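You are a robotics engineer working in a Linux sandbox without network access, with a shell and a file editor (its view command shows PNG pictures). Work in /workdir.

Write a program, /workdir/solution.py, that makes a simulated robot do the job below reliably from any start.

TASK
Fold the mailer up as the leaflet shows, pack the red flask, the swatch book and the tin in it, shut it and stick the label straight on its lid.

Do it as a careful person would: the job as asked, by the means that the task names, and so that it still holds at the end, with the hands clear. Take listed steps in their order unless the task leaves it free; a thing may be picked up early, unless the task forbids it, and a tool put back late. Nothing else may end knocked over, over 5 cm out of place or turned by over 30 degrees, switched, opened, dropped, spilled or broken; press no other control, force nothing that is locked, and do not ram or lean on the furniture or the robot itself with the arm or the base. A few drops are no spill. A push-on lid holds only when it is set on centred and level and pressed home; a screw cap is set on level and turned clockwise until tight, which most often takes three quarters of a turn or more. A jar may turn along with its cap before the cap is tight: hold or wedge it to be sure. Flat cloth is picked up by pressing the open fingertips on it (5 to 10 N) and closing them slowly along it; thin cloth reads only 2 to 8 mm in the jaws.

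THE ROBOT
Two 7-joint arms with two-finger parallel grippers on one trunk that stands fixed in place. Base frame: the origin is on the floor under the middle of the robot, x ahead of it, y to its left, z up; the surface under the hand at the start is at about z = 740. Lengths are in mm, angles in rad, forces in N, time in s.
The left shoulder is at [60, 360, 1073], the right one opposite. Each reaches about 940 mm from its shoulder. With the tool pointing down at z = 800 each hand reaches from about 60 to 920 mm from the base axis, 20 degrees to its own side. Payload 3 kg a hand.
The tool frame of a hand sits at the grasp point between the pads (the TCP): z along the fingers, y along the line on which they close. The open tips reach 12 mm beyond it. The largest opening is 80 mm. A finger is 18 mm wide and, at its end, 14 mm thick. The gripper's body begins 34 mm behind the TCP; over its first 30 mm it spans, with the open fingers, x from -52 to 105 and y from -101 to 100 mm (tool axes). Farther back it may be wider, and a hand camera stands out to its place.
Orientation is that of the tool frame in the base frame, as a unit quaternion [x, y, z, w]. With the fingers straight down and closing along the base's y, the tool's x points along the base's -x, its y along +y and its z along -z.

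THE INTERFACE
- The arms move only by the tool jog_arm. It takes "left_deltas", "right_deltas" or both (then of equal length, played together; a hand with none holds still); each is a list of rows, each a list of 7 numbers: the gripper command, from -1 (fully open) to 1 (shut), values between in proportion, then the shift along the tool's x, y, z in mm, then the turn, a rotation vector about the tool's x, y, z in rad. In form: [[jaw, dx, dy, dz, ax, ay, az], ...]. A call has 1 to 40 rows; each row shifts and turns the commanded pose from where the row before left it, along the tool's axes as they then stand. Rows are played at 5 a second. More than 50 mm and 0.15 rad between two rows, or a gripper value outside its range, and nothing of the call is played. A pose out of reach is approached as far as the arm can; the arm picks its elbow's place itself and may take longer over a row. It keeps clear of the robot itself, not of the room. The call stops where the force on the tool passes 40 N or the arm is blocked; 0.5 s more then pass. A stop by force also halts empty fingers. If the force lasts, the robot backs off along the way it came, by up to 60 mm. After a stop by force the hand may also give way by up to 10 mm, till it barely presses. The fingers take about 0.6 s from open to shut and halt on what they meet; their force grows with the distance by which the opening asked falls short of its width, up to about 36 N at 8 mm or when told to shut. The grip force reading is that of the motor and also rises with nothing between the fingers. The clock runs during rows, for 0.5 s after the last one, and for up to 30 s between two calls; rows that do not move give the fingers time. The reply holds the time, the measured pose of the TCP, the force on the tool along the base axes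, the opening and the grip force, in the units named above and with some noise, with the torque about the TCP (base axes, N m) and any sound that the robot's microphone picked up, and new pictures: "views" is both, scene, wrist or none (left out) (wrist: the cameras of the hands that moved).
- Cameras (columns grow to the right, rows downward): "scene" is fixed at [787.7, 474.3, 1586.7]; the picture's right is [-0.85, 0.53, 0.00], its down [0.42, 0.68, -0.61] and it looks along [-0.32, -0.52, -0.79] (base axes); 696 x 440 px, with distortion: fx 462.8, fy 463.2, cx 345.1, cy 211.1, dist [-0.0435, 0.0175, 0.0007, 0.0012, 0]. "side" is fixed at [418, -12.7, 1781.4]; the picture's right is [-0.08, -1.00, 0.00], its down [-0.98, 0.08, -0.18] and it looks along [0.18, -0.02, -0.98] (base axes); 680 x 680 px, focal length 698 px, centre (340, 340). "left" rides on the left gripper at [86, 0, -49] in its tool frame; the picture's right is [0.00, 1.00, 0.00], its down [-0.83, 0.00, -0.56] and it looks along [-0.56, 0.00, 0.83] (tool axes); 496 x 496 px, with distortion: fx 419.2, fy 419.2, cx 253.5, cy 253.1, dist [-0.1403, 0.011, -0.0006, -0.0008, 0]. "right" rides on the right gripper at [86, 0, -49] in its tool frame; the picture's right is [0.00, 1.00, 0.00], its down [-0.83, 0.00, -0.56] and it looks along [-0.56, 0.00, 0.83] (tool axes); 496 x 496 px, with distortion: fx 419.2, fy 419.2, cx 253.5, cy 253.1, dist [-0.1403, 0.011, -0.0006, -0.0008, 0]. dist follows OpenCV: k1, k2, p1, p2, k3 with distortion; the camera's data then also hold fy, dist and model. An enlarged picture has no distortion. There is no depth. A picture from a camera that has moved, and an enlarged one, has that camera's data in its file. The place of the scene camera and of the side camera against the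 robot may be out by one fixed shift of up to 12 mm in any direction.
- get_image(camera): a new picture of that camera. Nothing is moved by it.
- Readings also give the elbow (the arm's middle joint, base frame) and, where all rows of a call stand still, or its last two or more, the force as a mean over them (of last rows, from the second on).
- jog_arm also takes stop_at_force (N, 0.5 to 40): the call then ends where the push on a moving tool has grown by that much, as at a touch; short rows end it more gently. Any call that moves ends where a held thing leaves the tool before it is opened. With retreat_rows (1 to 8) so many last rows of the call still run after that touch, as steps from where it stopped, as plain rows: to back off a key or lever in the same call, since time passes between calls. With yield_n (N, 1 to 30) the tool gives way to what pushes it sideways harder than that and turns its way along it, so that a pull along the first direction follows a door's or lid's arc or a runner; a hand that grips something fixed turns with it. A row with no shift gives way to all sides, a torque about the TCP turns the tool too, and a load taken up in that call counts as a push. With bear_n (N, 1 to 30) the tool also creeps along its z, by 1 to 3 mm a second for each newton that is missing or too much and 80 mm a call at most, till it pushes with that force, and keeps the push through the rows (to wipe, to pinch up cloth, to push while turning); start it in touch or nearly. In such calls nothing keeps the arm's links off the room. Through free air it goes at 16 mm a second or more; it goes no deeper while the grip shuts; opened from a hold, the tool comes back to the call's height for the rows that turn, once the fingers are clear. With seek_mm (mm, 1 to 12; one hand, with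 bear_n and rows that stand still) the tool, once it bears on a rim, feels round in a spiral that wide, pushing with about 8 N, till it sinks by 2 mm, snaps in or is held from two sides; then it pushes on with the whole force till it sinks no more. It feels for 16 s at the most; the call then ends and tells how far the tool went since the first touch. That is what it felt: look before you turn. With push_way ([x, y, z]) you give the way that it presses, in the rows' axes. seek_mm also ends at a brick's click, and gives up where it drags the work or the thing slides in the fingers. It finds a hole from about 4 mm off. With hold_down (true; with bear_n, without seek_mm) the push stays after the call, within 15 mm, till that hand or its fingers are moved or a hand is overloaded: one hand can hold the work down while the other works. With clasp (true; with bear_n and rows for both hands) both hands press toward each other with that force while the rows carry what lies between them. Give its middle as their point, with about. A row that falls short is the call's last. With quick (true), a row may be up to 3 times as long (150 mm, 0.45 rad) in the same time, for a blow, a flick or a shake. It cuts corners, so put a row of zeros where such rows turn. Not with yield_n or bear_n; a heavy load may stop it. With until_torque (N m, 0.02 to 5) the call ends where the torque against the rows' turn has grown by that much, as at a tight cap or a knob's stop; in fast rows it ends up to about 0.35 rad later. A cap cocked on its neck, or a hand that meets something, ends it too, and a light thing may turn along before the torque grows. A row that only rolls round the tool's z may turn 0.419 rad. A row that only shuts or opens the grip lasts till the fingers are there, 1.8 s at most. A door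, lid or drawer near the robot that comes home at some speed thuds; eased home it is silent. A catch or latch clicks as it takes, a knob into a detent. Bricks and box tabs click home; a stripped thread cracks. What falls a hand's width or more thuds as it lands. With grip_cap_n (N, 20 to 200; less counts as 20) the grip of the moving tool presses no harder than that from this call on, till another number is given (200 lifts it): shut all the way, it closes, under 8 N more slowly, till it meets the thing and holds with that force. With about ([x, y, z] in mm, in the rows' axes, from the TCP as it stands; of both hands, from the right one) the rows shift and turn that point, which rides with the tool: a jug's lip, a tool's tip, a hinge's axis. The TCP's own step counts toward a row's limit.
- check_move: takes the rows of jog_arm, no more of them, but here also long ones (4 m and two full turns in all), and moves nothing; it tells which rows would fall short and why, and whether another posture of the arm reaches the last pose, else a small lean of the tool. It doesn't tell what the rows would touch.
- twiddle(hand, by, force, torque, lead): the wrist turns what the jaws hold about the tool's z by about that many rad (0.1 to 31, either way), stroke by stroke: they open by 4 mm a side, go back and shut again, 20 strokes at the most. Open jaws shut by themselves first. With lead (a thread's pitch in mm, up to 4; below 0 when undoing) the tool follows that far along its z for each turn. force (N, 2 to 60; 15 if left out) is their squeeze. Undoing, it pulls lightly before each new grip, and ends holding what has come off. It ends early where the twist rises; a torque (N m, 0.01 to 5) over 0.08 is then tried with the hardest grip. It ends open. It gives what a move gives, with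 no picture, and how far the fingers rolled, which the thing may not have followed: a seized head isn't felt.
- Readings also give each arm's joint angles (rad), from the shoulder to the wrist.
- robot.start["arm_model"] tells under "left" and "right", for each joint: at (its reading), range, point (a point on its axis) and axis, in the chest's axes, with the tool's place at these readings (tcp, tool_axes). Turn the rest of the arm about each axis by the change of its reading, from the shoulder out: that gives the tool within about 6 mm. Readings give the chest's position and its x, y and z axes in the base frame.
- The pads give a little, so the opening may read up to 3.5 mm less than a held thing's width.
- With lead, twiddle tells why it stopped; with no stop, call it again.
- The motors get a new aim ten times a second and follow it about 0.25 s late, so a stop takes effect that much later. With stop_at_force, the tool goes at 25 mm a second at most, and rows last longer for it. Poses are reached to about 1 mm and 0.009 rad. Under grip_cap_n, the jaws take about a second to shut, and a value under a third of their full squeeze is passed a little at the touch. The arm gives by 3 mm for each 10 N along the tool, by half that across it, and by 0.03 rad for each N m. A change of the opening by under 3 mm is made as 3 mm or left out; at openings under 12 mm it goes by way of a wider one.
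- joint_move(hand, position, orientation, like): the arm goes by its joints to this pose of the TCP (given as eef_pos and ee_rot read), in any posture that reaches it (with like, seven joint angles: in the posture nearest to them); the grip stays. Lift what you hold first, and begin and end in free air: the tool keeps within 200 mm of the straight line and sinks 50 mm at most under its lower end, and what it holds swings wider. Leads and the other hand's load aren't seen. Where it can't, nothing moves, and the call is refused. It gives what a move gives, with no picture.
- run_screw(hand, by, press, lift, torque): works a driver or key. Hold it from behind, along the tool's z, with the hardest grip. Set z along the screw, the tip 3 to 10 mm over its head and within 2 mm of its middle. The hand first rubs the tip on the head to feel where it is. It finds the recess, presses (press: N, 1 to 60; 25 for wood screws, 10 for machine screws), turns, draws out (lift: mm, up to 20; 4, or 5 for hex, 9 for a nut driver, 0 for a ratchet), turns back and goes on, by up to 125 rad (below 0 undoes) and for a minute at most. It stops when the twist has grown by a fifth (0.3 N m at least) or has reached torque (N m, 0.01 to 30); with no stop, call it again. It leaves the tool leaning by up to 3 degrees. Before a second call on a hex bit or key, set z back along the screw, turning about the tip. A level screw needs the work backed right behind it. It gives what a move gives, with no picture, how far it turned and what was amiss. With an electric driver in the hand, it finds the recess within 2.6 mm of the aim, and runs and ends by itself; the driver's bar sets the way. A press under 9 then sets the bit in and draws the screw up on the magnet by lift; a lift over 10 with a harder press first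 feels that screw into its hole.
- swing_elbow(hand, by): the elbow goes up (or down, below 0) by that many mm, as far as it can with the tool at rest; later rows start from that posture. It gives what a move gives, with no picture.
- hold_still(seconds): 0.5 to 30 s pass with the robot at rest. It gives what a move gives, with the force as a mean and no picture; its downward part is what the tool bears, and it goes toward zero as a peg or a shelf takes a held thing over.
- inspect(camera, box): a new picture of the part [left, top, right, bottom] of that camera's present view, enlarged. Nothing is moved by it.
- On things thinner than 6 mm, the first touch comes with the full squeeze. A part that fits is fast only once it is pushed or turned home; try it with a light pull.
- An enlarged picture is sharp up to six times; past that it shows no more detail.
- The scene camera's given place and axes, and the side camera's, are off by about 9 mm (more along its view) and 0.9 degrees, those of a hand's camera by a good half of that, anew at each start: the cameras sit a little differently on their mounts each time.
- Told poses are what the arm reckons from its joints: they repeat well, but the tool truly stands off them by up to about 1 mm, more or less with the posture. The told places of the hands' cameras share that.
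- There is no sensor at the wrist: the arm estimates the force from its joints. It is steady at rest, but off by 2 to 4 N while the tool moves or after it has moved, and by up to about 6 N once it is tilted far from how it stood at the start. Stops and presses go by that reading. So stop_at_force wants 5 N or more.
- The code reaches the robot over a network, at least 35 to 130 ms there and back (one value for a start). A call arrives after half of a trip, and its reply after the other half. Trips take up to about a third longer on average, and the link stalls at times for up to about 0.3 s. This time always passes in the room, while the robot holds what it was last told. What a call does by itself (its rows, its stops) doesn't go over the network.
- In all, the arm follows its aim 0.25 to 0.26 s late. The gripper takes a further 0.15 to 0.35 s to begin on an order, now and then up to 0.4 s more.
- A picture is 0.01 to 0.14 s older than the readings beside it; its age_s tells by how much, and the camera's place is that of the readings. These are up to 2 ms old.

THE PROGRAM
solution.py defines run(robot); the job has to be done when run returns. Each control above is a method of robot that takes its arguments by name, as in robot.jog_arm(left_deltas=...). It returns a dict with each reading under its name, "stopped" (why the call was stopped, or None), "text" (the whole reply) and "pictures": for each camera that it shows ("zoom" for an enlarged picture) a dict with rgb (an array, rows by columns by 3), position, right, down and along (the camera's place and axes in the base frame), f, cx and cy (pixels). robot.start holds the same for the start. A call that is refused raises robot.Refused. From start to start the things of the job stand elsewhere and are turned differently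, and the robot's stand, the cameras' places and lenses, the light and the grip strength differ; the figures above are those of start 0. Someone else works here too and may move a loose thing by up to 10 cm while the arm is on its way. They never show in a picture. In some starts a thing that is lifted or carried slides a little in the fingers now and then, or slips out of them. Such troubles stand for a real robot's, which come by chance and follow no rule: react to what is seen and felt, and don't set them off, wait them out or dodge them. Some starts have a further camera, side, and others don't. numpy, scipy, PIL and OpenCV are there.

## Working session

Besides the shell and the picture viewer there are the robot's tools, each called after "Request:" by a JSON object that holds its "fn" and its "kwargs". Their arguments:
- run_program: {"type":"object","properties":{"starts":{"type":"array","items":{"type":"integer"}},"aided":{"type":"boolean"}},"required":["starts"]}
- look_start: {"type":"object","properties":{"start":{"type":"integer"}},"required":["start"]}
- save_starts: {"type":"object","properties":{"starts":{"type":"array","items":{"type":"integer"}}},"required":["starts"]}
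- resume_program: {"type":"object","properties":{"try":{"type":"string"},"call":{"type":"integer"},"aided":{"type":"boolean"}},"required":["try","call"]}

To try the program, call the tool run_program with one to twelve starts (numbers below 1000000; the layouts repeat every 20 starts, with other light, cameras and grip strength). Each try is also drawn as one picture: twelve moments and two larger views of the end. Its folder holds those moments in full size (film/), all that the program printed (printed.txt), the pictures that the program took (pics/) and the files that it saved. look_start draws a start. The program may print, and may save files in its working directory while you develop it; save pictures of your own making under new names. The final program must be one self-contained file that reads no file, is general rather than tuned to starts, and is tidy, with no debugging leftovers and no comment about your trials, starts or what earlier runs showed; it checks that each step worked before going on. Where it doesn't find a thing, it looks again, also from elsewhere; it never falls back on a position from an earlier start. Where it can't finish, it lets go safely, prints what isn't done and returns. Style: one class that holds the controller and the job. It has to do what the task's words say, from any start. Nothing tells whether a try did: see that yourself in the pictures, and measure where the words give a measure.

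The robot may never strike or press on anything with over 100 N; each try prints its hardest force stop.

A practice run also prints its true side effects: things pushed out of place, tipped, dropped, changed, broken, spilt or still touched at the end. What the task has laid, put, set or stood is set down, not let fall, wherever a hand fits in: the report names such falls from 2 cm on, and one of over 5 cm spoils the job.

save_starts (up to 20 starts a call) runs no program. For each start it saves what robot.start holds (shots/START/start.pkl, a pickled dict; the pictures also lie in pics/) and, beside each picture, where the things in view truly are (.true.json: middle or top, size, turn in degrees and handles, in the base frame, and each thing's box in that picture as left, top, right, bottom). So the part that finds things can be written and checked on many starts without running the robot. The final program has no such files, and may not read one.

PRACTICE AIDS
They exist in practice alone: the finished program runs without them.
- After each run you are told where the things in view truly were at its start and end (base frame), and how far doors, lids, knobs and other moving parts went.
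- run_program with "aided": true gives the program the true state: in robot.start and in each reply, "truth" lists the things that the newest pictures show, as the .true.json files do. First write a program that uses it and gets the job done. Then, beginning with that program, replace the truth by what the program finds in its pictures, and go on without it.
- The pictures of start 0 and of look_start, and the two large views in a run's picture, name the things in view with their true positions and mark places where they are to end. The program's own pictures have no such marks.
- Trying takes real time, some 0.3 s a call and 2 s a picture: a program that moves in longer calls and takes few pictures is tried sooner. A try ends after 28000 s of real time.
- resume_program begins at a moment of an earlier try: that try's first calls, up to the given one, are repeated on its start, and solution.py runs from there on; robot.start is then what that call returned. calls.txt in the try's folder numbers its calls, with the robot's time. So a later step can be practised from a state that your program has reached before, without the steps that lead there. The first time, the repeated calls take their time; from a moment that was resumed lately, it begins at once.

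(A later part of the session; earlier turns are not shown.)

```bash
cd /workdir; cat src/10_head.py src/15_const.py src/50_motion.py src/90_job.py
```

```text
"""Folds a roll-end mailer, packs three things in it, shuts it and labels it.

Lengths are in mm and angles in degrees.  The mailer's frame lies on the table under the middle
of its floor, with X to the right and Y toward the lid.
"""
import contextlib
import itertools
import re

import cv2
import numpy as np
from scipy import ndimage
from scipy.spatial import cKDTree
from scipy.spatial.distance import cdist
from scipy.spatial.transform import Rotation

HANDS = ("left", "right")
OTHER = {"left": "right", "right": "left"}
SIDE = {"left": -1, "right": 1}        # the side of the mailer, along its X, where a hand works
TABLE = 740.0
TRAVEL_HEIGHT = TABLE + 265            # fingertips pass over the open lid from here up
ROBOT_FRONT = 178                      # nearer to the robot than this, fingertips keep off the table's level
LOOK_LIMIT = 290                       # nearer to the robot than this, a raised hand meets its head
CRAMPED = 335                          # nearer to its shoulder than this, an arm can hardly hold its hand upright
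STRETCHED = 0.5                        # rad at which the elbow joint counts as straight
CAMERA_AT = (86, 0, -49)               # hand camera in the tool frame
CAMERA_TILT = 34.26                    # angle between its view and the fingers
CANVAS = 560                           # pixels across a picture once it is freed of distortion
CARD = 3.0                             # thickness of the mailer's card
CARD_HUE = 0.21                        # its excess of red over blue, as a share of both
TIP = 12                               # the fingertips reach this far beyond the tool's origin

# Joint angles of an arm with its hand held down before it, with the elbow from far out to far in.
ELBOWS = [(1.14, -1.09, -1.23, 2.38, -1.00, 1.44, 0.43), (0.50, -0.38, -0.79, 2.46, -0.32, 0.97, -0.07),
          (-0.51, -0.27, 0.19, 2.47, 0.06, 0.93, -0.37), (-1.45, -0.56, 1.07, 2.44, 0.56, 1.06, -0.75)]
# Rods (end, end, radius) that fill a hand, in the tool frame.
HAND_RODS = [((0, -72, -62), (0, 72, -62), 31), ((88, 0, -62), (30, 0, -90), 20),
             ((0, -65, -125), (0, 65, -125), 26), ((0, 0, 0), (0, 0, -40), 14)]


def box_outline(x0, x1, y0, y1):
    return [(x0, y0), (x1, y0), (x1, y1), (x0, y1)]


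# The mailer's panels: parent, a point of the crease, the way out from the crease, and the outline.
PANELS = {
    "floor": (None, (0, 0), (0, 1), box_outline(-93.25, 93.25, -56.5, 56.5)),
    "front": ("floor", (0, -56.5), (0, -1), box_outline(-90.5, 90.5, -111.5, -56.5)),
    "back": ("floor", (0, 56.5), (0, 1), box_outline(-90.5, 90.5, 56.5, 111.5)),
    "lid": ("back", (0, 111.5), (0, 1), box_outline(-82.5, 82.5, 111.5, 221)),
    "tuck": ("lid", (0, 221), (0, 1), [(-77.5, 221), (77.5, 221), (77.5, 251), (72.2, 263.7),
                                       (59.5, 269.5), (-59.5, 269.5), (-72.2, 263.7), (-77.5, 251)]),
}
EAR = [(90.5, 59), (142.5, 59), (142.5, 93), (118, 107.6), (90.5, 109.5)]
WING = [(82.5, 114), (95, 118), (108, 127.5), (121, 147), (128, 162), (128, 199), (82.5, 214)]
for _hand, _s in SIDE.items():
    for _name, _parent, _x, _flip, _outline in (
            ("wing", "lid", 82.5, 1, WING), ("front ear", "front", 90.5, -1, EAR),
            ("back ear", "back", 90.5, 1, EAR), ("wall", "floor", 93.25, 1, box_outline(93.25, 148.3, -58, 58)),
            ("top", _hand + " wall", 148.3, 1, box_outline(148.3, 155.2, -54, 54)),
            ("lining", _hand + " top", 155.2, 1, [(155.2, -54), (208.5, -50.5), (208.5, 50.5), (155.2, 54)])):
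        PANELS[f"{_hand} {_name}"] = (_parent, (_s * _x, 0), (_s, 0),
                                      [(_s * x, _flip * y) for x, y in _outline])



class MailerJob:
    """The controller of both arms and the job itself."""

    tries = 4                                            # how often a step is tried

    def __init__(self, robot):
        self.robot = robot
        self.state = dict(robot.start)
        self.aim = {h: self.measured(h) for h in HANDS}
        self.jaws = {h: self.state[h + "_opening"] for h in HANDS}
        self.arms = {h: self.build_arm(h) for h in HANDS}
        self.mount = {h: np.zeros(6) for h in HANDS}     # how each camera sits off its told place
        self.place = np.zeros(3)                         # x, y and yaw of the mailer
        self.angles = dict.fromkeys(CREASES, 0.0)
        self.tint = {}                                   # the table's colour in each camera
        self.things = {}                                 # x, y and yaw of what lies on the table
        self.slant, self.has_label = 50, False           # the grip on the label, and whether it is held
        self.last_hand, self.holder = "left", None       # the hand that moved last, and that holds the mailer
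        self.clicked, self.troubled = False, False
        self.edge, self.room = None, None                # the table's front edge and its free room

    # ------------------------------------------------------------------ a model of the arms

    def measured(self, hand):
        return pose(self.state[hand + "_eef_pos"],
                    Rotation.from_quat(self.state[hand + "_ee_rot"]).as_matrix())

    def posture(self, hand):
        """The arm's joint angles, as a list of one posture."""
        return np.array([self.state[hand + "_joint angles"]], float)

    def build_arm(self, hand):
        """The joints of an arm, and balls that fill its links."""
        model, chest = self.robot.start["arm_model"][hand], vec(*self.state["chest position"])
        points, axes = np.array(model["point"]) + chest, np.array(model["axis"], float)
        axes /= np.linalg.norm(axes, axis=1)[:, None]
        twists, ranges = np.zeros((7, 1, 4, 4)), np.array(model["range"], float)
        twists[:, 0, :3, :3], twists[:, 0, :3, 3] = np.cross(np.eye(3), axes[:, None]), np.cross(points, axes)
        ranges[3, 0] = STRETCHED
        tool = pose(np.array(model["tcp"]) + chest, spin(rotvec(np.array(model["tool_axes"]).T)))
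        inward, forward, up = SIDE[hand] * axes[5], SIDE[hand] * axes[4], -tool[:3, 2]
        wrist, flange = points[4], points[6]
        rods = [(0, points[0], points[0] - (0, 0, 330), 75), (2, points[0], points[2], 62),
                (3, points[3] - 45 * axes[3], points[3] + 45 * axes[3], 60),
                (4, wrist - 384 * forward, wrist - 230 * forward, 56),
                (4, wrist - 220 * forward + 30 * inward, wrist + 80 * inward, 50),
                (5, wrist, flange + 107 * up, 50), (5, flange + 112 * up, flange + 20 * up, 46)]
        rods += [(6, apply(tool, a), apply(tool, b), radius) for a, b, radius in HAND_RODS]
        balls = np.array([(link, *middle, radius) for link, a, b, radius in rods for middle in
                          np.linspace(a, b, int(np.linalg.norm(b - a) / 25) + 2)])
        return {"rest": np.array(model["at"]), "ranges": ranges, "points": points, "axes": axes, "twists": twists,
                "tool": tool, "links": balls[:, 0].astype(int), "middles": balls[:, 1:4], "radii": balls[:, 4]}

    def links(self, hand, postures):
        """For each posture: how far each link is moved from where the arm's model has it."""
        angles, twists = (postures - self.arms[hand]["rest"]).T[..., None, None], self.arms[hand]["twists"]
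        steps = np.eye(4) + np.sin(angles) * twists + (1 - np.cos(angles)) * (twists @ twists)
        return np.stack(list(itertools.accumulate(steps, np.matmul)), axis=1)

    def balls(self, hand, postures):
        """For each posture: the middles of the balls that fill the arm."""
        frames = self.links(hand, postures)[:, self.arms[hand]["links"], :3]
        return np.einsum("knij,nj->kni", frames[..., :3], self.arms[hand]["middles"]) + frames[..., 3]

    def follow(self, hand, goal, postures):
        """The postures after the least move that takes the tool to a nearby pose, and which get there."""
        arm = self.arms[hand]
        for _ in range(12):
            frames = self.links(hand, postures)
            tools = frames[:, -1] @ arm["tool"]
            errors = np.hstack([(goal[:3, 3] - tools[:, :3, 3]) / 300,
                                rotvec(goal[:3, :3] @ tools[:, :3, :3].swapaxes(1, 2))])
            there = np.abs(errors).max(axis=1) < 0.01
            if there.all():
                break
            axes, points = (np.einsum("knij,nj->kni", frames[..., :3, :3], arm[k]) for k in ("axes", "points"))
            slopes = np.dstack([np.cross(axes, tools[:, None, :3, 3] - frames[..., :3, 3] - points) / 300, axes])
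            steps = slopes @ np.linalg.solve(slopes.swapaxes(1, 2) @ slopes + 1e-4 * np.eye(6), errors[..., None])
            postures = postures + steps[..., 0] * 0.2 / np.abs(steps).max(axis=1).clip(0.2)
        return postures, there

    def leeway(self, hand, postures):
        """For each posture: how far the joints are from their ends and the links from what is below; 1 is ample."""
        arm, links = self.arms[hand], self.arms[hand]["links"] % 6 > 0
        spare = np.minimum(postures - arm["ranges"][:, 0], arm["ranges"][:, 1] - postures).min(axis=1)
        x, y, z = np.moveaxis(self.balls(hand, postures)[:, links] - (0, 0, TABLE), 2, 0)
        if "label" in self.things:
            z = np.minimum(z, np.hypot(z - footprint("label")[-1], gaps_to("label", self.things["label"], x, y)))
        return np.minimum((spare - 0.03) / 0.32, ((z - arm["radii"][links]).min(axis=1) - 8) / 30)

    def arm_gap(self, hand, postures, others):
        """For each posture and each of the other arm: how far they are apart; hands may come nearer."""
        mine, theirs = self.balls(hand, postures), self.balls(OTHER[hand], others)
        radii = self.arms[hand]["radii"] - 18 * (self.arms[hand]["links"] > 4)
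        gaps = cdist(mine.reshape(-1, 3), theirs.reshape(-1, 3)).reshape(*mine.shape[:2], *theirs.shape[:2])
        return (gaps - radii[:, None, None] - radii).min(axis=(1, 3))

    def postures_for(self, hand, tool):
        """Postures that reach a pose, with the elbow in many places."""
        postures, low = np.array(ramp(ELBOWS, (7, 7, 7))), self.arms[hand]["ranges"][6, 0]
        for goal in self.route(hand, self.parked(hand), tool)[1::2] + [tool]:
            postures, _ = self.follow(hand, goal, postures)
        postures[:, 6] = low + (postures[:, 6] - low) % (2 * np.pi)
        return postures

    def rehearse(self, hand, path, others):
        """Postures over the start of a path and at its end, and their strain beside each of the other arm's."""
        def strain(share):
            return np.where(share > 0, 200 * (1 - share).clip(0) ** 2, np.inf)

        path = [only_pose(step) for step in path]
        top = over(path[0])
        starts = postures = self.postures_for(hand, top)
        leeway, gap = np.ones(len(starts)), np.full((len(starts), len(others)), np.inf)
        for goal in [top, between(top, path[0], 0.35), between(top, path[0], 0.7), *path]:
            postures, there = self.follow(hand, goal, postures)
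            leeway = np.minimum(leeway, there * self.leeway(hand, postures))
            starts, postures, gap, leeway = (values[leeway > 0] for values in (starts, postures, gap, leeway))
            if not len(starts):
                break
            gap = np.minimum(gap, self.arm_gap(hand, postures, others))
        return starts, postures, strain(leeway)[:, None] + strain((gap - 10) / 50)

    def plan(self, hand, path, then=(), frame=np.eye(4)):
        """The least strain of a path, and the postures to begin it in, the best first.

        then lists paths that the other hand takes while this one stays at the end of its own.
        """
        starts, ends, strains = self.rehearse(hand, posed(frame, path), self.posture(OTHER[hand]))
        strains = strains[:, 0] + 2 * np.abs(starts - self.posture(hand)).max(axis=1) + 3 * np.abs(starts[:, 2])
        for later in then:
            if np.isfinite(strains).any():
                strains += self.rehearse(OTHER[hand], posed(frame, later), ends)[2].min(axis=0, initial=np.inf)
        return strains.min(initial=np.inf), starts[np.argsort(strains)[:np.isfinite(strains).sum()]]

    def choose(self, options, failure):
        """The best choice among options (cost, works, choice), a work being what plan takes.

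        After trouble, the next best get a chance.
        """
        best, choice = np.inf, None
        for cost, works, option in sorted(options, key=lambda option: option[0]):
            cost += self.troubled * np.random.uniform(0, 40)
            for done, work in enumerate(works):
                cost += self.plan(*work)[0] if cost + 6 * (len(works) - done) < best else np.inf
            if cost < best:
                best, choice = cost, option
        if choice is None:
            raise RuntimeError(failure)
        return choice

    # ------------------------------------------------------------------ moving

    def call(self, control, **arguments):
        reply = getattr(self.robot, control)(**arguments)
        self.state.update(reply)
        self.clicked |= any("heard" in line and "click" in line for line in reply.get("text", "").splitlines())
        return reply

    def cut(self, hand, path, mm, rad):
        """Cuts a path into steps (pose, opening) that are mm and rad apart at the most."""
        steps = [(self.aim[hand], self.jaws[hand])]
        for goal in path:
            start, before = steps[-1]
            goal, opening = goal if isinstance(goal, tuple) else (goal, before)
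            count = int(max(np.divide(apart(start, goal), (mm, rad))) - 1e-6) + 1
            steps += [(between(start, goal, part), before + part * (opening - before))
                      for part in np.arange(1, count + 1) / count]
        return steps[1:]

    def rows(self, hand, steps):
        rows, start = [], self.aim[hand]
        for goal, opening in steps:
            step, start = np.linalg.inv(start) @ goal, goal
            rows.append([float(v) for v in (np.clip(1 - opening / 40, -1, 1), *step[:3, 3], *rotvec(step[:3, :3]))])
        return rows

    def move(self, hand, path=None, opening=None, frame=np.eye(4), mm=40, rad=0.14, wait=0, loaded=False):
        """Moves a hand to a step or along a path of them; the jaws go to opening as it sets off.

        It goes on past a few poses that are out of reach and, unless the hand is loaded, where card
        slides out of the fingers.  Any other stop raises RuntimeError.
        """
        path = [self.aim[hand]] if path is None else posed(frame, path)
        self.jaws[hand], self.last_hand = self.jaws[hand] if opening is None else opening, hand
        steps, other, hitches = self.cut(hand, path, mm, rad), OTHER[hand], 0
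        steps += steps[-1:] * wait
        while steps:
            reply = self.call("jog_arm", **{hand + "_deltas": self.rows(hand, steps[:40])})
            stopped, row = reply["stopped"], re.search(r"(?:stopped in|the arm can:) row (\d+)", reply["text"])
            done = min(int(row[1]) if row else 40, len(steps))
            (self.aim[hand], self.jaws[hand]), steps = steps[done - 1], steps[done - bool(stopped):]
            if not (stopped or row):
                continue
            self.aim[hand], hitches = self.measured(hand), hitches + 1
            if stopped:
                held, self.aim[other] = self.aim[other], self.measured(other)
                if loaded or "left the tool" not in stopped:
                    raise RuntimeError(stopped)
                if self.distance(other, held) > 2:
                    self.move(other, held, mm=2)
            if hitches > 4:
                raise RuntimeError("a path is out of reach")
            steps = self.cut(hand, steps, mm + 0.01, rad + 0.001)
        if self.distance(hand, path[-1]) > 20:
            self.aim[hand] = self.measured(hand)
            raise RuntimeError("a pose is out of reach")

    def is_in_reach(self, hand, tool):
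        reply = self.robot.check_move(**{hand + "_deltas": self.rows(hand, [(tool, self.jaws[hand])])})
        return "no clear posture" not in reply["text"]

    def distance(self, hand, step):
        return apart(self.measured(hand), only_pose(step))[0]

    def work(self, hand, path, opening=None, **options):
        """Like move, with the poses in the mailer's frame."""
        self.move(hand, path, opening, on_table(*self.place), **options)

    def grip(self, hand, opening):
        """Opens or shuts the jaws; returns how far apart they end."""
        self.move(hand, opening=opening, wait=4)
        return self.state[hand + "_opening"]

    def dwell(self, seconds):
        """Keeps a crease bent, so that it springs back less."""
        self.call("hold_still", seconds=seconds)

    def route(self, hand, start, goal):
        """A way from pose to pose that turns the wrist the way its last joint allows."""
        def tilt_and_yaw(frame):
            fingers = frame[:3, 2]
            axis = np.cross((0, 0, -1), fingers)
            tilt = axis / (np.linalg.norm(axis) + 1e-9) * np.arccos(np.clip(-fingers[2], -1, 1))
            stop = heading(frame[:3, 3] - self.arms[hand]["points"][0]) + 45 * SIDE[hand]
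            return np.r_[frame[:3, 3], tilt, stop + (heading(spin(-tilt) @ frame[:3, 0]) - stop) % 360]

        a, b = tilt_and_yaw(start), tilt_and_yaw(goal)
        count = int(np.linalg.norm((b - a) / vec(120, 120, 120, 0.4, 0.4, 0.4, 24))) + 1
        return [pose(k[:3], spin(k[3:6]) @ upright(k[6])) for k in np.linspace(a, b, count + 1)[1:]]

    def rise(self, hand):
        """Raises a hand to the travel height; where the arm is too cramped for that, with the hand set upright."""
        tool = self.aim[hand]
        for goal, slack in ((tool, 1), (pose(tool[:3, 3], upright(heading(tool[:3, 0]))), 40)):
            if self.aim[hand][2, 3] < TRAVEL_HEIGHT - slack:
                with contextlib.suppress(RuntimeError):
                    self.move(hand, over(goal), mm=48)
        if self.aim[hand][2, 3] < TRAVEL_HEIGHT - 40:
            raise RuntimeError("the hand can't be raised")

    def swing(self, hand, goal, postures):
        """Takes a hand to a pose by its joints, in one of the first of these postures; tells whether it could."""
        for like in postures[:6:2]:
            with contextlib.suppress(self.robot.Refused):
                reply = self.call("joint_move", hand=hand, position=goal[:3, 3].tolist(), like=like.tolist(),
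                                  orientation=Rotation.from_matrix(goal[:3, :3]).as_quat().tolist())
                self.aim[hand], self.last_hand = goal, hand
                if reply["stopped"]:
                    self.aim = {h: self.measured(h) for h in HANDS}
                    raise RuntimeError(reply["stopped"])
                return True
        return False

    def travel(self, hand, path, opening=None, then=(), frame=np.eye(4)):
        """Goes up, across in the posture that suits a path best, and down to that path's first step."""
        postures, first = self.plan(hand, path, then, frame)[1], posed(frame, path)[0]
        postures = postures if len(postures) else self.plan(hand, [first])[1]
        first, opening = first if isinstance(first, tuple) else (first, opening)
        top, parked = over(first), self.parked(hand)
        self.rise(hand)
        if not (self.swing(hand, top, postures)
                or self.swing(hand, parked, self.plan(hand, [parked])[1]) and self.swing(hand, top, postures)):
            self.move(hand, self.route(hand, self.aim[hand], top), mm=48)
        if first[2, 3] < TRAVEL_HEIGHT or opening not in (None, self.jaws[hand]):
            self.move(hand, first, opening, mm=48)

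    def go(self, hand, path, opening=None, then=()):
        """Like travel, with the poses in the mailer's frame."""
        self.travel(hand, path, opening, then, on_table(*self.place))

    def feel(self, hand, start, way, distances, give=1.9):
        """How far a hand goes from a pose along a way, both in the mailer's frame, until it is held back by give.

        It stops at each of the distances; where nothing holds it back, the answer is infinite.
        """
        direction, lags = turn("z", self.place[2]) @ way, []
        for distance in distances:
            self.work(hand, pose(distance * vec(*way)) @ start, mm=3, wait=1)
            lags.append((self.aim[hand] - self.measured(hand))[:3, 3] @ direction)
            if lags[-1] - lags[0] > give:
                return distance - (lags[-1] - lags[0])
        return np.inf

    def park(self, *hands):
        for hand in sorted(hands, key=lambda hand: hand != self.last_hand):
            if self.distance(hand, self.parked(hand)) > 20:
                self.travel(hand, self.parked(hand))

    @staticmethod
    def parked(hand):
        return pose((480, -500 * SIDE[hand], TABLE + 290), upright(180))

    def withdraw(self):
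        """Lets go and brings both hands clear, the one that moved last first."""
        hands, self.holder = (self.last_hand, OTHER[self.last_hand]), None
        for hand in hands:
            if self.measured(hand)[2, 3] < TRAVEL_HEIGHT - 60:
                with contextlib.suppress(RuntimeError):
                    if self.state[hand + "_opening"] > 1.5:
                        self.grip(hand, min(80, self.state[hand + "_opening"] + 14))
                with contextlib.suppress(RuntimeError):
                    self.move(hand, self.aim[hand] @ pose((0, 0, -30)), mm=5)
        for hand in hands * 3:
            try:
                self.park(hand)
            except RuntimeError:
                away = (self.measured(hand) - self.measured(OTHER[hand]))[:3, 3] * (1, 1, 0)
                with contextlib.suppress(RuntimeError):
                    self.move(hand, pose(40 * away / (np.linalg.norm(away) + 1)) @ self.aim[hand], mm=10)

    # ------------------------------------------------------------------ the job

    def attempt(self, step, *arguments):
        """Runs a step; where it goes wrong, clears the hands and has it start over from what it sees."""
        troubled, self.troubled = self.troubled, False
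        for tries_left in reversed(range(self.tries)):
            try:
                step(*arguments)
                break
            except (RuntimeError, self.robot.Refused) as trouble:
                self.report(trouble)
                self.withdraw()
                self.troubled = True
                if not tries_left:
                    raise
        self.troubled = troubled

    @staticmethod
    def report(trouble):
        print("Trouble:", trouble)

    def steps(self):
        return [("finding the things", self.survey), ("the front wall", self.fold_front),
                ("the back wall", self.fold_back), ("the left ears", self.fold_left_ears),
                ("the right side", self.fold_side, "right"), ("the left side", self.fold_side, "left"),
                ("placing the box", self.place_box), ("the right wing", self.fold_right_wing),
                ("the left wing and the tuck", self.fold_left_wing_and_tuck),
                *(("packing the " + name, self.pack, name) for name in ITEMS),
                ("shutting the lid", self.shut), ("the label", self.stick_label)]

    def run(self):
        steps = self.steps()
        for index, (_, *step) in enumerate(steps):
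            try:
                self.attempt(*step)
            except (RuntimeError, self.robot.Refused):
                self.withdraw()
                print("Not done:", ", ".join(name for name, *_ in steps[index:]))
                return
        print("The mailer is folded, packed, shut and labelled.")


def run(robot):
    MailerJob(robot).run()
```

```bash
cd /workdir; cat src/45_poses.py src/85_close.py
```

```text
# ---------------------------------------------------------------------- poses in the mailer's frame

LID_CHAIN = ((56.5, 1.5), (55, 109.5, 48))             # back wall, lid and tuck, seen along X
SIDE_CHAIN = ((93.2, 1.5), (55, 7, 53))                # outer wall, its top and lining, seen along Y
LATCHED = {"wall": 90, "top": 86, "lining": 94, "front ear": 90, "back ear": 90}    # angles of a finished side
OPEN_LID = pose((0, 57.3, 56.5), turn("x", -13))       # the lid at rest on the finished walls


def on_chain(chain, angles, distance):
    """The point that far along a chain of panels, and the normal of the outer face there."""
    point, slope = vec(*chain[0]), 0
    for length, angle in zip(chain[1], angles):
        slope += angle
        point = point + min(length, distance) * vec(cos(slope), sin(slope))
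        distance -= length
        if distance <= 1e-6:
            break
    return point, vec(sin(slope), -cos(slope))


def toward(side):
    """The yaw of the mailer's X on that side."""
    return 90 - 90 * side


def touching(point, rotation, part):
    """The pose that brings a part of the tool to a point."""
    return pose(np.asarray(point, float) - rotation @ np.asarray(part, float), rotation)


def floor_press(x, y, z, yaw, lean):
    return pose((x, y, z), upright(yaw, -lean))


def front_finger(x, rotation, y, z):
    """The open hand with the lowest outer corner of its rear finger at x, y and z."""
    tip = touching((x, y, z), rotation, (0, 54 * np.sign(rotation[1, 1]), TIP))
    return raised(tip, 9 * abs(rotation[2, 0]))


def tuck_edge(side, back, lid, tuck, squeeze):
    """The shut fingers' side against the free edge of the tuck."""
    (y, z), normal = on_chain(LID_CHAIN, (back, lid, tuck), 212.5)
    return pose((0, y + 1.5 * normal[0] + 14 - squeeze, z - 1.5 + TIP), upright(toward(side)))


def behind_lid(y, z, lean=28):
    """The shut fingers' tip at y and z, leaning away from the box."""
    return touching((0, y, z), upright(90, -lean), (-7, 0, TIP))


def lid_swing(angle, radius=None):
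    """The shut fingers under the tuck, at an angle round the foot of the back wall."""
    radius = radius or np.interp(angle, (6, 25, 60, 90, 105), (210, 209, 206, 200, 198))
    return behind_lid(56.5 + radius * cos(angle) - 18 * sin(20), 1.5 + radius * sin(angle) - 18 * cos(20), 20)


def back_push(angle):
    point, normal = on_chain(LID_CHAIN, (angle,), 45)
    return behind_lid(*(point + 1.5 * normal), np.interp(angle, (90, 160), (28, 24)))


def back_hold(y, z):
    return floor_press(0, y, z, -90, 24)


def wall_grip(side, y, z, x=55):
    """Astride the front wall, leaning out to that side."""
    return pose((side * x, y, z), turn("x", 2.5) @ upright(toward(side), -18))


def tipped(side, angle):
    """How the box moves as it is tipped onto that side."""
    hinge = vec(side * 93, 0, 1.5)
    return raised(touching(hinge, turn("y", side * angle), hinge), min(2.5, angle / 2))


def inner_finger(side, point, opening, forward=0, outward=0):
    """The camera to the front, and the tip of the finger that is nearer the middle at a point."""
    rotation = turn("y", side * outward) @ upright(-90, -forward)
    return touching(vec(side, 1, 1) * point, rotation, (0, side * (opening / 2 + 7), TIP)), opening


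def ear_push(side, end, wall, angle, gap=0, radius=None):
    """A fingertip on the outside of the ear at the front (end -1) or back (end 1) wall."""
    radius = radius or np.interp(angle, (0, 25, 45, 70), (52, 48, 42, 37) if end > 0 else (42, 42, 41, 37))
    forward, outward = (30, np.interp(angle, (10, 70), (12, 0))) if end > 0 else (0, 0)
    off = 1.5 + gap + 9 * abs(cos(angle)) + 12 * sin(angle) + forward / 3 * max(0, cos(angle))
    point = (vec(90.5, end * (56.5 + 42 * cos(wall)), 29) + radius * vec(cos(angle), -end * sin(angle), 0)
             + off * vec(sin(angle), end * cos(angle), 0))
    return inner_finger(side, point, 80, forward, outward)


def flap_edge(side, wall, squeeze, outward):
    """The shut fingers' side against the free edge of a straight side flap."""
    point, normal = on_chain(SIDE_CHAIN, (wall, 0, 0), 115)
    x, z = (point + 1.5 * normal + (10 - squeeze) * vec(cos(outward), -sin(outward))
            - 18 * vec(sin(outward), cos(outward)))
    return inner_finger(side, (x, 0, z), 0, 0, outward)


def flap_face(side, wall, top, lining, along, opening):
    """The inner fingertip on the outer face of the lining."""
    point, normal = on_chain(SIDE_CHAIN, (wall, top, lining), 62 + along)
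    x, z = point + 1.5 * normal + 7 * vec(cos(22), -sin(22))
    return inner_finger(side, (x, 0, z), opening, 0, 22)


def flap_pinch(side, x, z, opening, outward):
    """The jaws over the rolled side, with the outer pad's tip at x and z."""
    x, z = vec(x, z) - (opening + 7) * vec(cos(outward), -sin(outward))
    return inner_finger(side, (x, 0, z), opening, 0, outward)


def astride(side, z):
    return pose((side * 89.2, 0, z), upright(-90))


def level(side, point, tilt, part=(-9, 0, TIP)):
    """The hand coming from that side, tilted from the vertical, with its camera up."""
    return touching(point, upright(toward(-side), tilt), part)


def tuck_grip(side, bend=0, above=0, x=5):
    return OPEN_LID @ pose((0, 0, 109.5), turn("x", bend)) @ pose((side * x, 0, 25 + above), upright(toward(side), -8))


def wing_push(side, angle, opening=40, gap=0, radius=36, tilt=75, height=68):
    """The front fingertip on the outside of a wing of the open lid."""
    x, y = (vec(82.5, 0) + radius * vec(cos(angle), -sin(angle))
            + (1.5 + gap + 7 * abs(cos(angle))) * vec(sin(angle), cos(angle)))
    return OPEN_LID @ level(side, (side * x, y + 7 + opening / 2, height), tilt, (9, 0, TIP)), opening


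def tuck_push(angle, gap=0):
    """The front fingertip on the outside of the tuck."""
    point, normal = on_chain(LID_CHAIN, (90, -13, angle), 201.5)
    y, z = point + (1.5 + gap + 7 * abs(normal[0])) * normal
    return pose((-5, y + 37, z + TIP), upright(0)), 60


def lid_push(lid, along, opening, gap=0):
    """The rear fingertip on the outside of the lid."""
    point, normal = on_chain(LID_CHAIN, (90, lid), 55 + along)
    y, z = point + 1.5 * normal
    return pose((0, y + gap - opening / 2, z + TIP), upright(0)), opening


def lid_straddle(lid, tuck, opening):
    """The rear fingertip on the lid and the front one on the tuck."""
    crease, normal = on_chain(LID_CHAIN, (90, lid, tuck), 164.501)
    tips = [lid_push(lid, along, opening) for along in np.arange(20, 105, 0.25)]
    return min(tips, key=lambda t: abs((t[0][1:3, 3] - (opening / 2, TIP) - crease) @ normal - 1.5))


def in_box(x, z, y=-12):
    return pose((x, y, z), upright(-90))


def label_grip(slant, y, z, pitch, opening):
    """Coming at a slant, above 0 from the right, with the label's free end at y and z on the lower pad.

    The frame is the label's, at its free end; the pads slope by pitch.
    """
    side = np.sign(slant)
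    rotation = turn("x", -pitch) @ turn("z", slant) @ np.array([[-side, 0, 0], [0, 0, 1], [0, side, 0]])
    normal, down = vec(0, sin(pitch), cos(pitch)), vec(0, cos(pitch), -sin(pitch))
    point = vec(0, y, z) + normal * opening / 2 + down * (15 - TIP * cos(slant) - 9 * sin(abs(slant)))
    return pose(point, rotation), opening


def label_hands(slant):
    """The hand that grips the label at a slant, and the one that presses it on."""
    return HANDS[::-1] if slant > 0 else HANDS


def label_x(slant):
    """Where the label goes: as in the leaflet, or farther out where the hand needs the room."""
    return 37 if slant > 55 else 22


def label_lay(slant, y, z, pitch, opening=0):
    """The same grip over the lid of the shut box."""
    return posed(pose((label_x(slant), -42, 56.3)), label_grip(slant, y, z, pitch, opening))[0]


def label_press(slant, x, y, z, tilt=None):
    """The other hand's fingertips, x to their own side of the label's middle, and clear of the first hand."""
    side = -np.sign(slant)
    return level(side, (label_x(slant) + side * x, y, z), tilt or (52 if slant > 40 else 60))


def box_rest(x, z):
    """The left hand's fingers lying on the left side of the box."""
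    return level(-1, (-x, 0, z), 82)


# The main poses that a hand goes through in a piece of work; its posture is chosen by them.

def back_paths(side):
    return ([back_hold(-25, 100), back_hold(-36, 17)],
            [raised(tuck_edge(side, 0, 0, 0, -12), 60), tuck_edge(side, 0, 0, 0, 0), lid_swing(6, 222),
             *map(lid_swing, (35, 70, 88, 102, 70, 40)), behind_lid(240, 30), behind_lid(136, 10),
             back_push(100), back_push(155)])


def ear_start(side, end, wall):
    return ear_push(side, end, wall, 0, gap=6, radius=66 if end > 0 else 42)[0]


def ear_path(side, end):
    return [raised(ear_start(side, end, 80), 50)] + [ear_push(side, end, 80, angle) for angle in (0, 40, 90, 140)]


def tipping_path(side):
    return [tipped(side, angle) @ wall_grip(-side, -57.7, 36) for angle in (0, 30, 62, 30, 0)]


def side_path(side):
    return [inner_finger(side, (235, 0, 130), 0), flap_edge(side, 22, -14, 15), flap_edge(side, 70, 3, 22),
            flap_pinch(side, 102, 46, 56, 22), flap_pinch(side, 97, 27, 28, -8), astride(side, 25)]


def wing_path(side):
    return [wing_push(side, 0, gap=15, radius=110, tilt=45, height=110), wing_push(side, 0, gap=15, radius=70),
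            wing_push(side, 80), wing_push(side, 161, 14.4)]


def tuck_path(side):
    return [tuck_grip(side, above=55), *[tuck_grip(side, 72), tuck_push(122)] * (side > 0), tuck_grip(side)]


def shutting_paths():
    return ([box_rest(130, 90), box_rest(91, 58)],
            [raised(lid_push(-13, 99, 80, 12)[0], 70), lid_push(0, 99, 80), lid_push(48, 95, 56), lid_push(90, 62, 56)])


def peeling_path(slant):
    grips = [label_grip(slant, y, z, 40, 30) for y, z in ((-30, 90), (-25, -3), (4, 13))]
    return [(touching((0, 38, 0), grips[0][0][:3, :3], (-55, -65 * np.sign(slant), 145)), 30), *grips]


def label_paths(slant):
    return ([label_lay(slant, *key) for key in ((21, 110, 40), (21, 52, 40), (-80, 120, 40), (12.5, 22, 60))],
            [label_press(slant, 102, 20, 130), label_press(slant, 16, 20, 58)])

    # ------------------------------------------------------------------ wings, tuck and lid

    def place_box(self):
        """Sets the box where the hands reach its lid for all that is left to do."""
        self.let_go({})
        self.park(*HANDS)
        rest, push = shutting_paths()
        works = [("right", tuck_path(1), [wing_path(-1)]), ("left", tuck_path(-1), [wing_path(1)]),
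                 ("left", rest, [push])]
        ways = [(cost, [self.laying(slant), *works]) for cost, slant in self.peelings()[:2]]
        self.set_at(self.place_for(discs(CLOSING_ZONE), *ways), discs(CLOSING_ZONE), {})

    def hold_tuck(self, hand):
        self.approach(hand, tuck_path(SIDE[hand]), 70, [wing_path(-SIDE[hand])])
        self.work(hand, tuck_grip(SIDE[hand]), mm=20)
        if not 1.5 < self.grip(hand, 0) < 5:
            raise RuntimeError("the tuck isn't in the fingers")

    def bend_wing(self, hand):
        """Sweeps a wing round and pinches it against the lid; the left one less, as it is held longer."""
        side, pinch = SIDE[hand], (158, 16.1) if hand == "left" else (161, 14.4)
        self.go(hand, wing_path(side), then=[tuck_path(1)] * (hand == "left"))
        self.work(hand, [wing_push(side, 0, gap=15, radius=70), wing_push(side, 0, gap=15)])
        self.work(hand, [wing_push(side, a) for a in np.linspace(0, 130, 21)], mm=10, wait=1)
        self.work(hand, [wing_push(side, *key) for key in np.linspace((130, 40), pinch, 8)], wait=3)
        self.dwell(8)

    def release_wing(self, hand):
        side = SIDE[hand]
        self.work(hand, [wing_push(side, 161, 28)] + [wing_push(side, a) for a in np.linspace(140, 80, 7)]
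                  + [wing_push(side, 80, gap=50), wing_push(side, 0, gap=15, radius=140, tilt=45, height=150)])
        self.angles[hand + " wing"] = 92

    def fold_right_wing(self):
        scan = {"right wing": range(0, 121, 15)}
        self.let_go(scan)
        if self.angles["right wing"] < 75:
            self.park("right")
            self.hold_tuck("left")
            self.bend_wing("right")
            self.release_wing("right")
            self.grip("left", 50)
            self.work("left", tuck_grip(-1, above=55))
            self.look("left", "right", scan=scan)
        if self.angles["right wing"] < 75:
            raise RuntimeError("the right wing isn't folded")

    def fold_left_wing_and_tuck(self):
        """The left hand folds its wing and, pinching it, holds the lid for the right to fold the tuck."""
        scan = {"left wing": range(0, 121, 15), "tuck": range(0, 100, 10)}
        self.let_go(scan)
        self.park("left")
        self.hold_tuck("right")
        self.bend_wing("left")
        self.work("right", [tuck_grip(1, a) for a in np.linspace(0, 72, 16)], wait=10)
        self.work("right", [tuck_grip(1, a) for a in np.linspace(72, 34, 6)], wait=1)
        self.grip("right", 60)
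        self.work("right", [tuck_grip(1, 34, 50), raised(tuck_push(34, 12)[0], 45), tuck_push(34, 12)])
        self.work("right", [tuck_push(a) for a in np.linspace(34, 122, 16)], mm=10, wait=2)
        self.dwell(8)
        self.work("right", [tuck_push(a) for a in np.linspace(122, 60, 7)] + [raised(tuck_push(60, 10)[0], 50)])
        self.angles["tuck"] = 70
        self.release_wing("left")
        self.look("left", "right", scan=scan)
        if self.angles["left wing"] < 75 or self.angles["tuck"] < 55:
            raise RuntimeError("the left wing or the tuck isn't folded")

    def swing_lid(self):
        """Swings the lid down and steers its tuck in behind the front wall."""
        lid = self.angles["lid"]
        self.work("right", lid_push(lid, 99, 80, 12))
        self.work("right", [lid_push(a, np.interp(a, (0, 48), (99, 95)), 80) for a in np.linspace(lid, 48, 16)]
                  + [lid_push(48, 95, 56)], mm=12, wait=3)
        keys = [(50, 66), (56, 90), (60, 109), (64, 114), (71, 109)]
        for pair, count in zip(zip(keys, keys[1:]), (5, 5, 3, 5)):
            self.work("right", [lid_straddle(*key, 56) for key in ramp(pair, [count])], mm=5, wait=1)
        self.work("right", [lid_push(*key, 56) for key in ramp([(71, 52), (78, 62), (88, 62)], (5, 5))], mm=5, wait=2)

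    def shut(self):
        """The left hand holds the box down; the right shuts the lid and presses it home."""
        scan, (resting, pushing) = {"lid": range(-20, 101, 10)}, shutting_paths()
        self.look(*HANDS, scan=scan)
        self.park("right")
        self.approach("left", resting, 60, [pushing])
        self.work("left", box_rest(91, 68))
        self.go("right", [raised(lid_push(self.angles["lid"], 99, 80, 12)[0], 70), *pushing[1:]], 80)
        self.work("left", box_rest(91, 52), mm=1.5, wait=2)
        if self.angles["lid"] < 72:
            self.swing_lid()
        front = lid_push(90, 90, 56)[0]
        self.work("right", [raised(np.linalg.inv(on_table(*self.place)) @ self.aim["right"], 20), raised(front, 32)], 56)
        sunk = self.feel("right", front, (0, 0, -1), range(-30, 10, 3), 8)
        self.dwell(5)
        self.work("right", raised(front, 70), mm=20)
        self.work("left", [box_rest(91, 70), box_rest(150, 100)], mm=15)
        self.angles.update(lid=90, tuck=90)
        self.look("left", "right", scan=scan)
        if sunk < -4 or self.angles["lid"] < 84:
            raise RuntimeError("the lid isn't shut")

    # ------------------------------------------------------------------ the label

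    def feeder_frame(self):
        """The frame of the label's free end."""
        return on_table(*self.things["label"]) @ pose((0, -38, 75))

    def peelings(self):
        """Pairs of a cost and a slant at which the label can be taken, the best first."""
        frame, options = self.feeder_frame(), []
        for slant, cost in ((50, 0), (58, 30), (35, 50), (65, 150), (-50, 20), (-35, 30), (-58, 50)):
            hand, path = label_hands(slant)[0], posed(frame, peeling_path(slant))
            spots = hand_discs(path[2][0], 30)
            cost += self.plan(hand, path)[0] + 3 * max(self.overlaps(spots[spots[:, 2] < 90])["fixed"] + 10, 0) ** 2
            if np.isfinite(cost) and self.is_in_reach(hand, over(path[0][0])):
                options.append((cost, slant))
        return sorted(options)

    @staticmethod
    def laying(slant):
        """The work of laying the label."""
        lay, press = label_paths(slant)
        return label_hands(slant)[0], lay, [press]

    def peel_label(self):
        """Takes the label by the end that overhangs the feeder, unless it was taken before."""
        def at(y, z, opening=30):
            return label_grip(self.slant, y, z, 40, opening)

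        def on_feeder():
            likeness, seen = self.spot("label", self.snap(hand), place, (20, 20))
            return likeness > LIKE - 0.15 and np.linalg.norm((seen - place)[:2]) < 7

        target = (*self.things["label"][:2], TABLE + 75)
        for hand in HANDS[::-1]:
            self.park(OTHER[hand])
            views = self.outlooks(hand, target, 10, 280, (0, 50, -50, 100))
            matches = (self.spot("label", view, self.things["label"], (110, 110)) for view in views)
            place = next((place for likeness, place in matches if likeness > LIKE - 0.05), None)
            if place is not None:
                break
        else:
            if self.has_label:
                return
            self.locate(["label"])
            raise RuntimeError("the label isn't where it was")
        self.things["label"], self.has_label = place, False
        self.park(*HANDS)
        self.slant = self.choose([(cost, [(*self.laying(slant), on_table(*self.place))], slant)
                                  for cost, slant in self.peelings()], "the label is out of reach")
        hand, path, frame = label_hands(self.slant)[0], peeling_path(self.slant), self.feeder_frame()
        self.travel(hand, path, frame=frame)
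        if not on_feeder():
            raise RuntimeError("the label was moved")
        self.move(hand, path[1:3], frame=frame, mm=25)
        self.move(hand, at(0, -3), frame=frame, mm=8, wait=1)
        self.move(hand, [at(0.5, 4), at(2, 9), at(4, 13)], frame=frame, mm=2, wait=1)
        self.move(hand, [at(4, 13, w) for w in np.linspace(30, 0, 11)], frame=frame, wait=5)
        self.move(hand, [at(9, 28, 0), at(20, 45, 0), at(25, 90, 0)], frame=frame, mm=3, wait=1)
        self.has_label = True
        self.move(hand, path[0][0], frame=frame, mm=12, rad=0.08)
        if on_feeder():
            raise RuntimeError("the label didn't come off the feeder")

    def lay_label(self):
        """Lays the label on the lid, where the other hand holds it as the first lets go."""
        def at(*key):
            return label_lay(self.slant, *key)

        def press(*point):
            return label_press(self.slant, *point)

        (hand, presser), (laying, pressing) = label_hands(self.slant), label_paths(self.slant)
        self.park(hand)
        self.look(presser)
        self.park(presser)
        self.go(hand, laying, then=[pressing])
        self.work(hand, at(21, 62, 40), mm=20)
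        keys = ((21, 52, 40), (16, 45, 42), (12, 38, 46), (10.5, 31, 52), (11, 25, 58), (12.5, 22, 60))
        self.work(hand, [at(*key) for key in keys], mm=2, wait=3)
        self.go(presser, pressing, 0)
        self.work(presser, [press(40, 20, 75), press(16, 20, 63)], mm=20)
        self.work(presser, press(16, 20, 53.5), mm=1.5, wait=3)
        self.work(hand, [at(12.5, 22, 60, w) for w in np.linspace(0, 16, 5)], wait=3)
        for y in (-2, -12):
            self.work(hand, at(y, 20, 60, 16), mm=2, wait=1)
        self.work(hand, [at(-40, 40, 60, 16), at(-90, 130, 60, 16)], mm=35)
        for y in (26, 0, -26):
            self.move(presser, [raised(self.aim[presser], 12), on_table(*self.place) @ press(0, y, 64, 40)], mm=13)
            self.work(presser, press(0, y, 52.5, 40), mm=2, wait=1)
        self.work(presser, [press(0, -26, 70, 40), press(82, 0, 190, 60)])

    def has_straight_label(self):
        """Looks whether the label lies on the lid, and straight."""
        hand, target = label_hands(self.slant)[1], apply(on_table(*self.place), (label_x(self.slant), 0, 57))
        for view in itertools.chain([self.snap(hand)], self.outlooks(hand, target, 15, 280, (60, 100))):
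            likeness, place = self.spot("label", view, target, (35, 35), -18)
            if likeness > LIKE - 0.2 and abs(wrap(2 * (place[2] - self.place[2]))) < 20:
                return True
        return False

    def stick_label(self):
        self.peel_label()
        self.lay_label()
        if not self.has_straight_label():
            raise RuntimeError("the label isn't straight on the lid")
```

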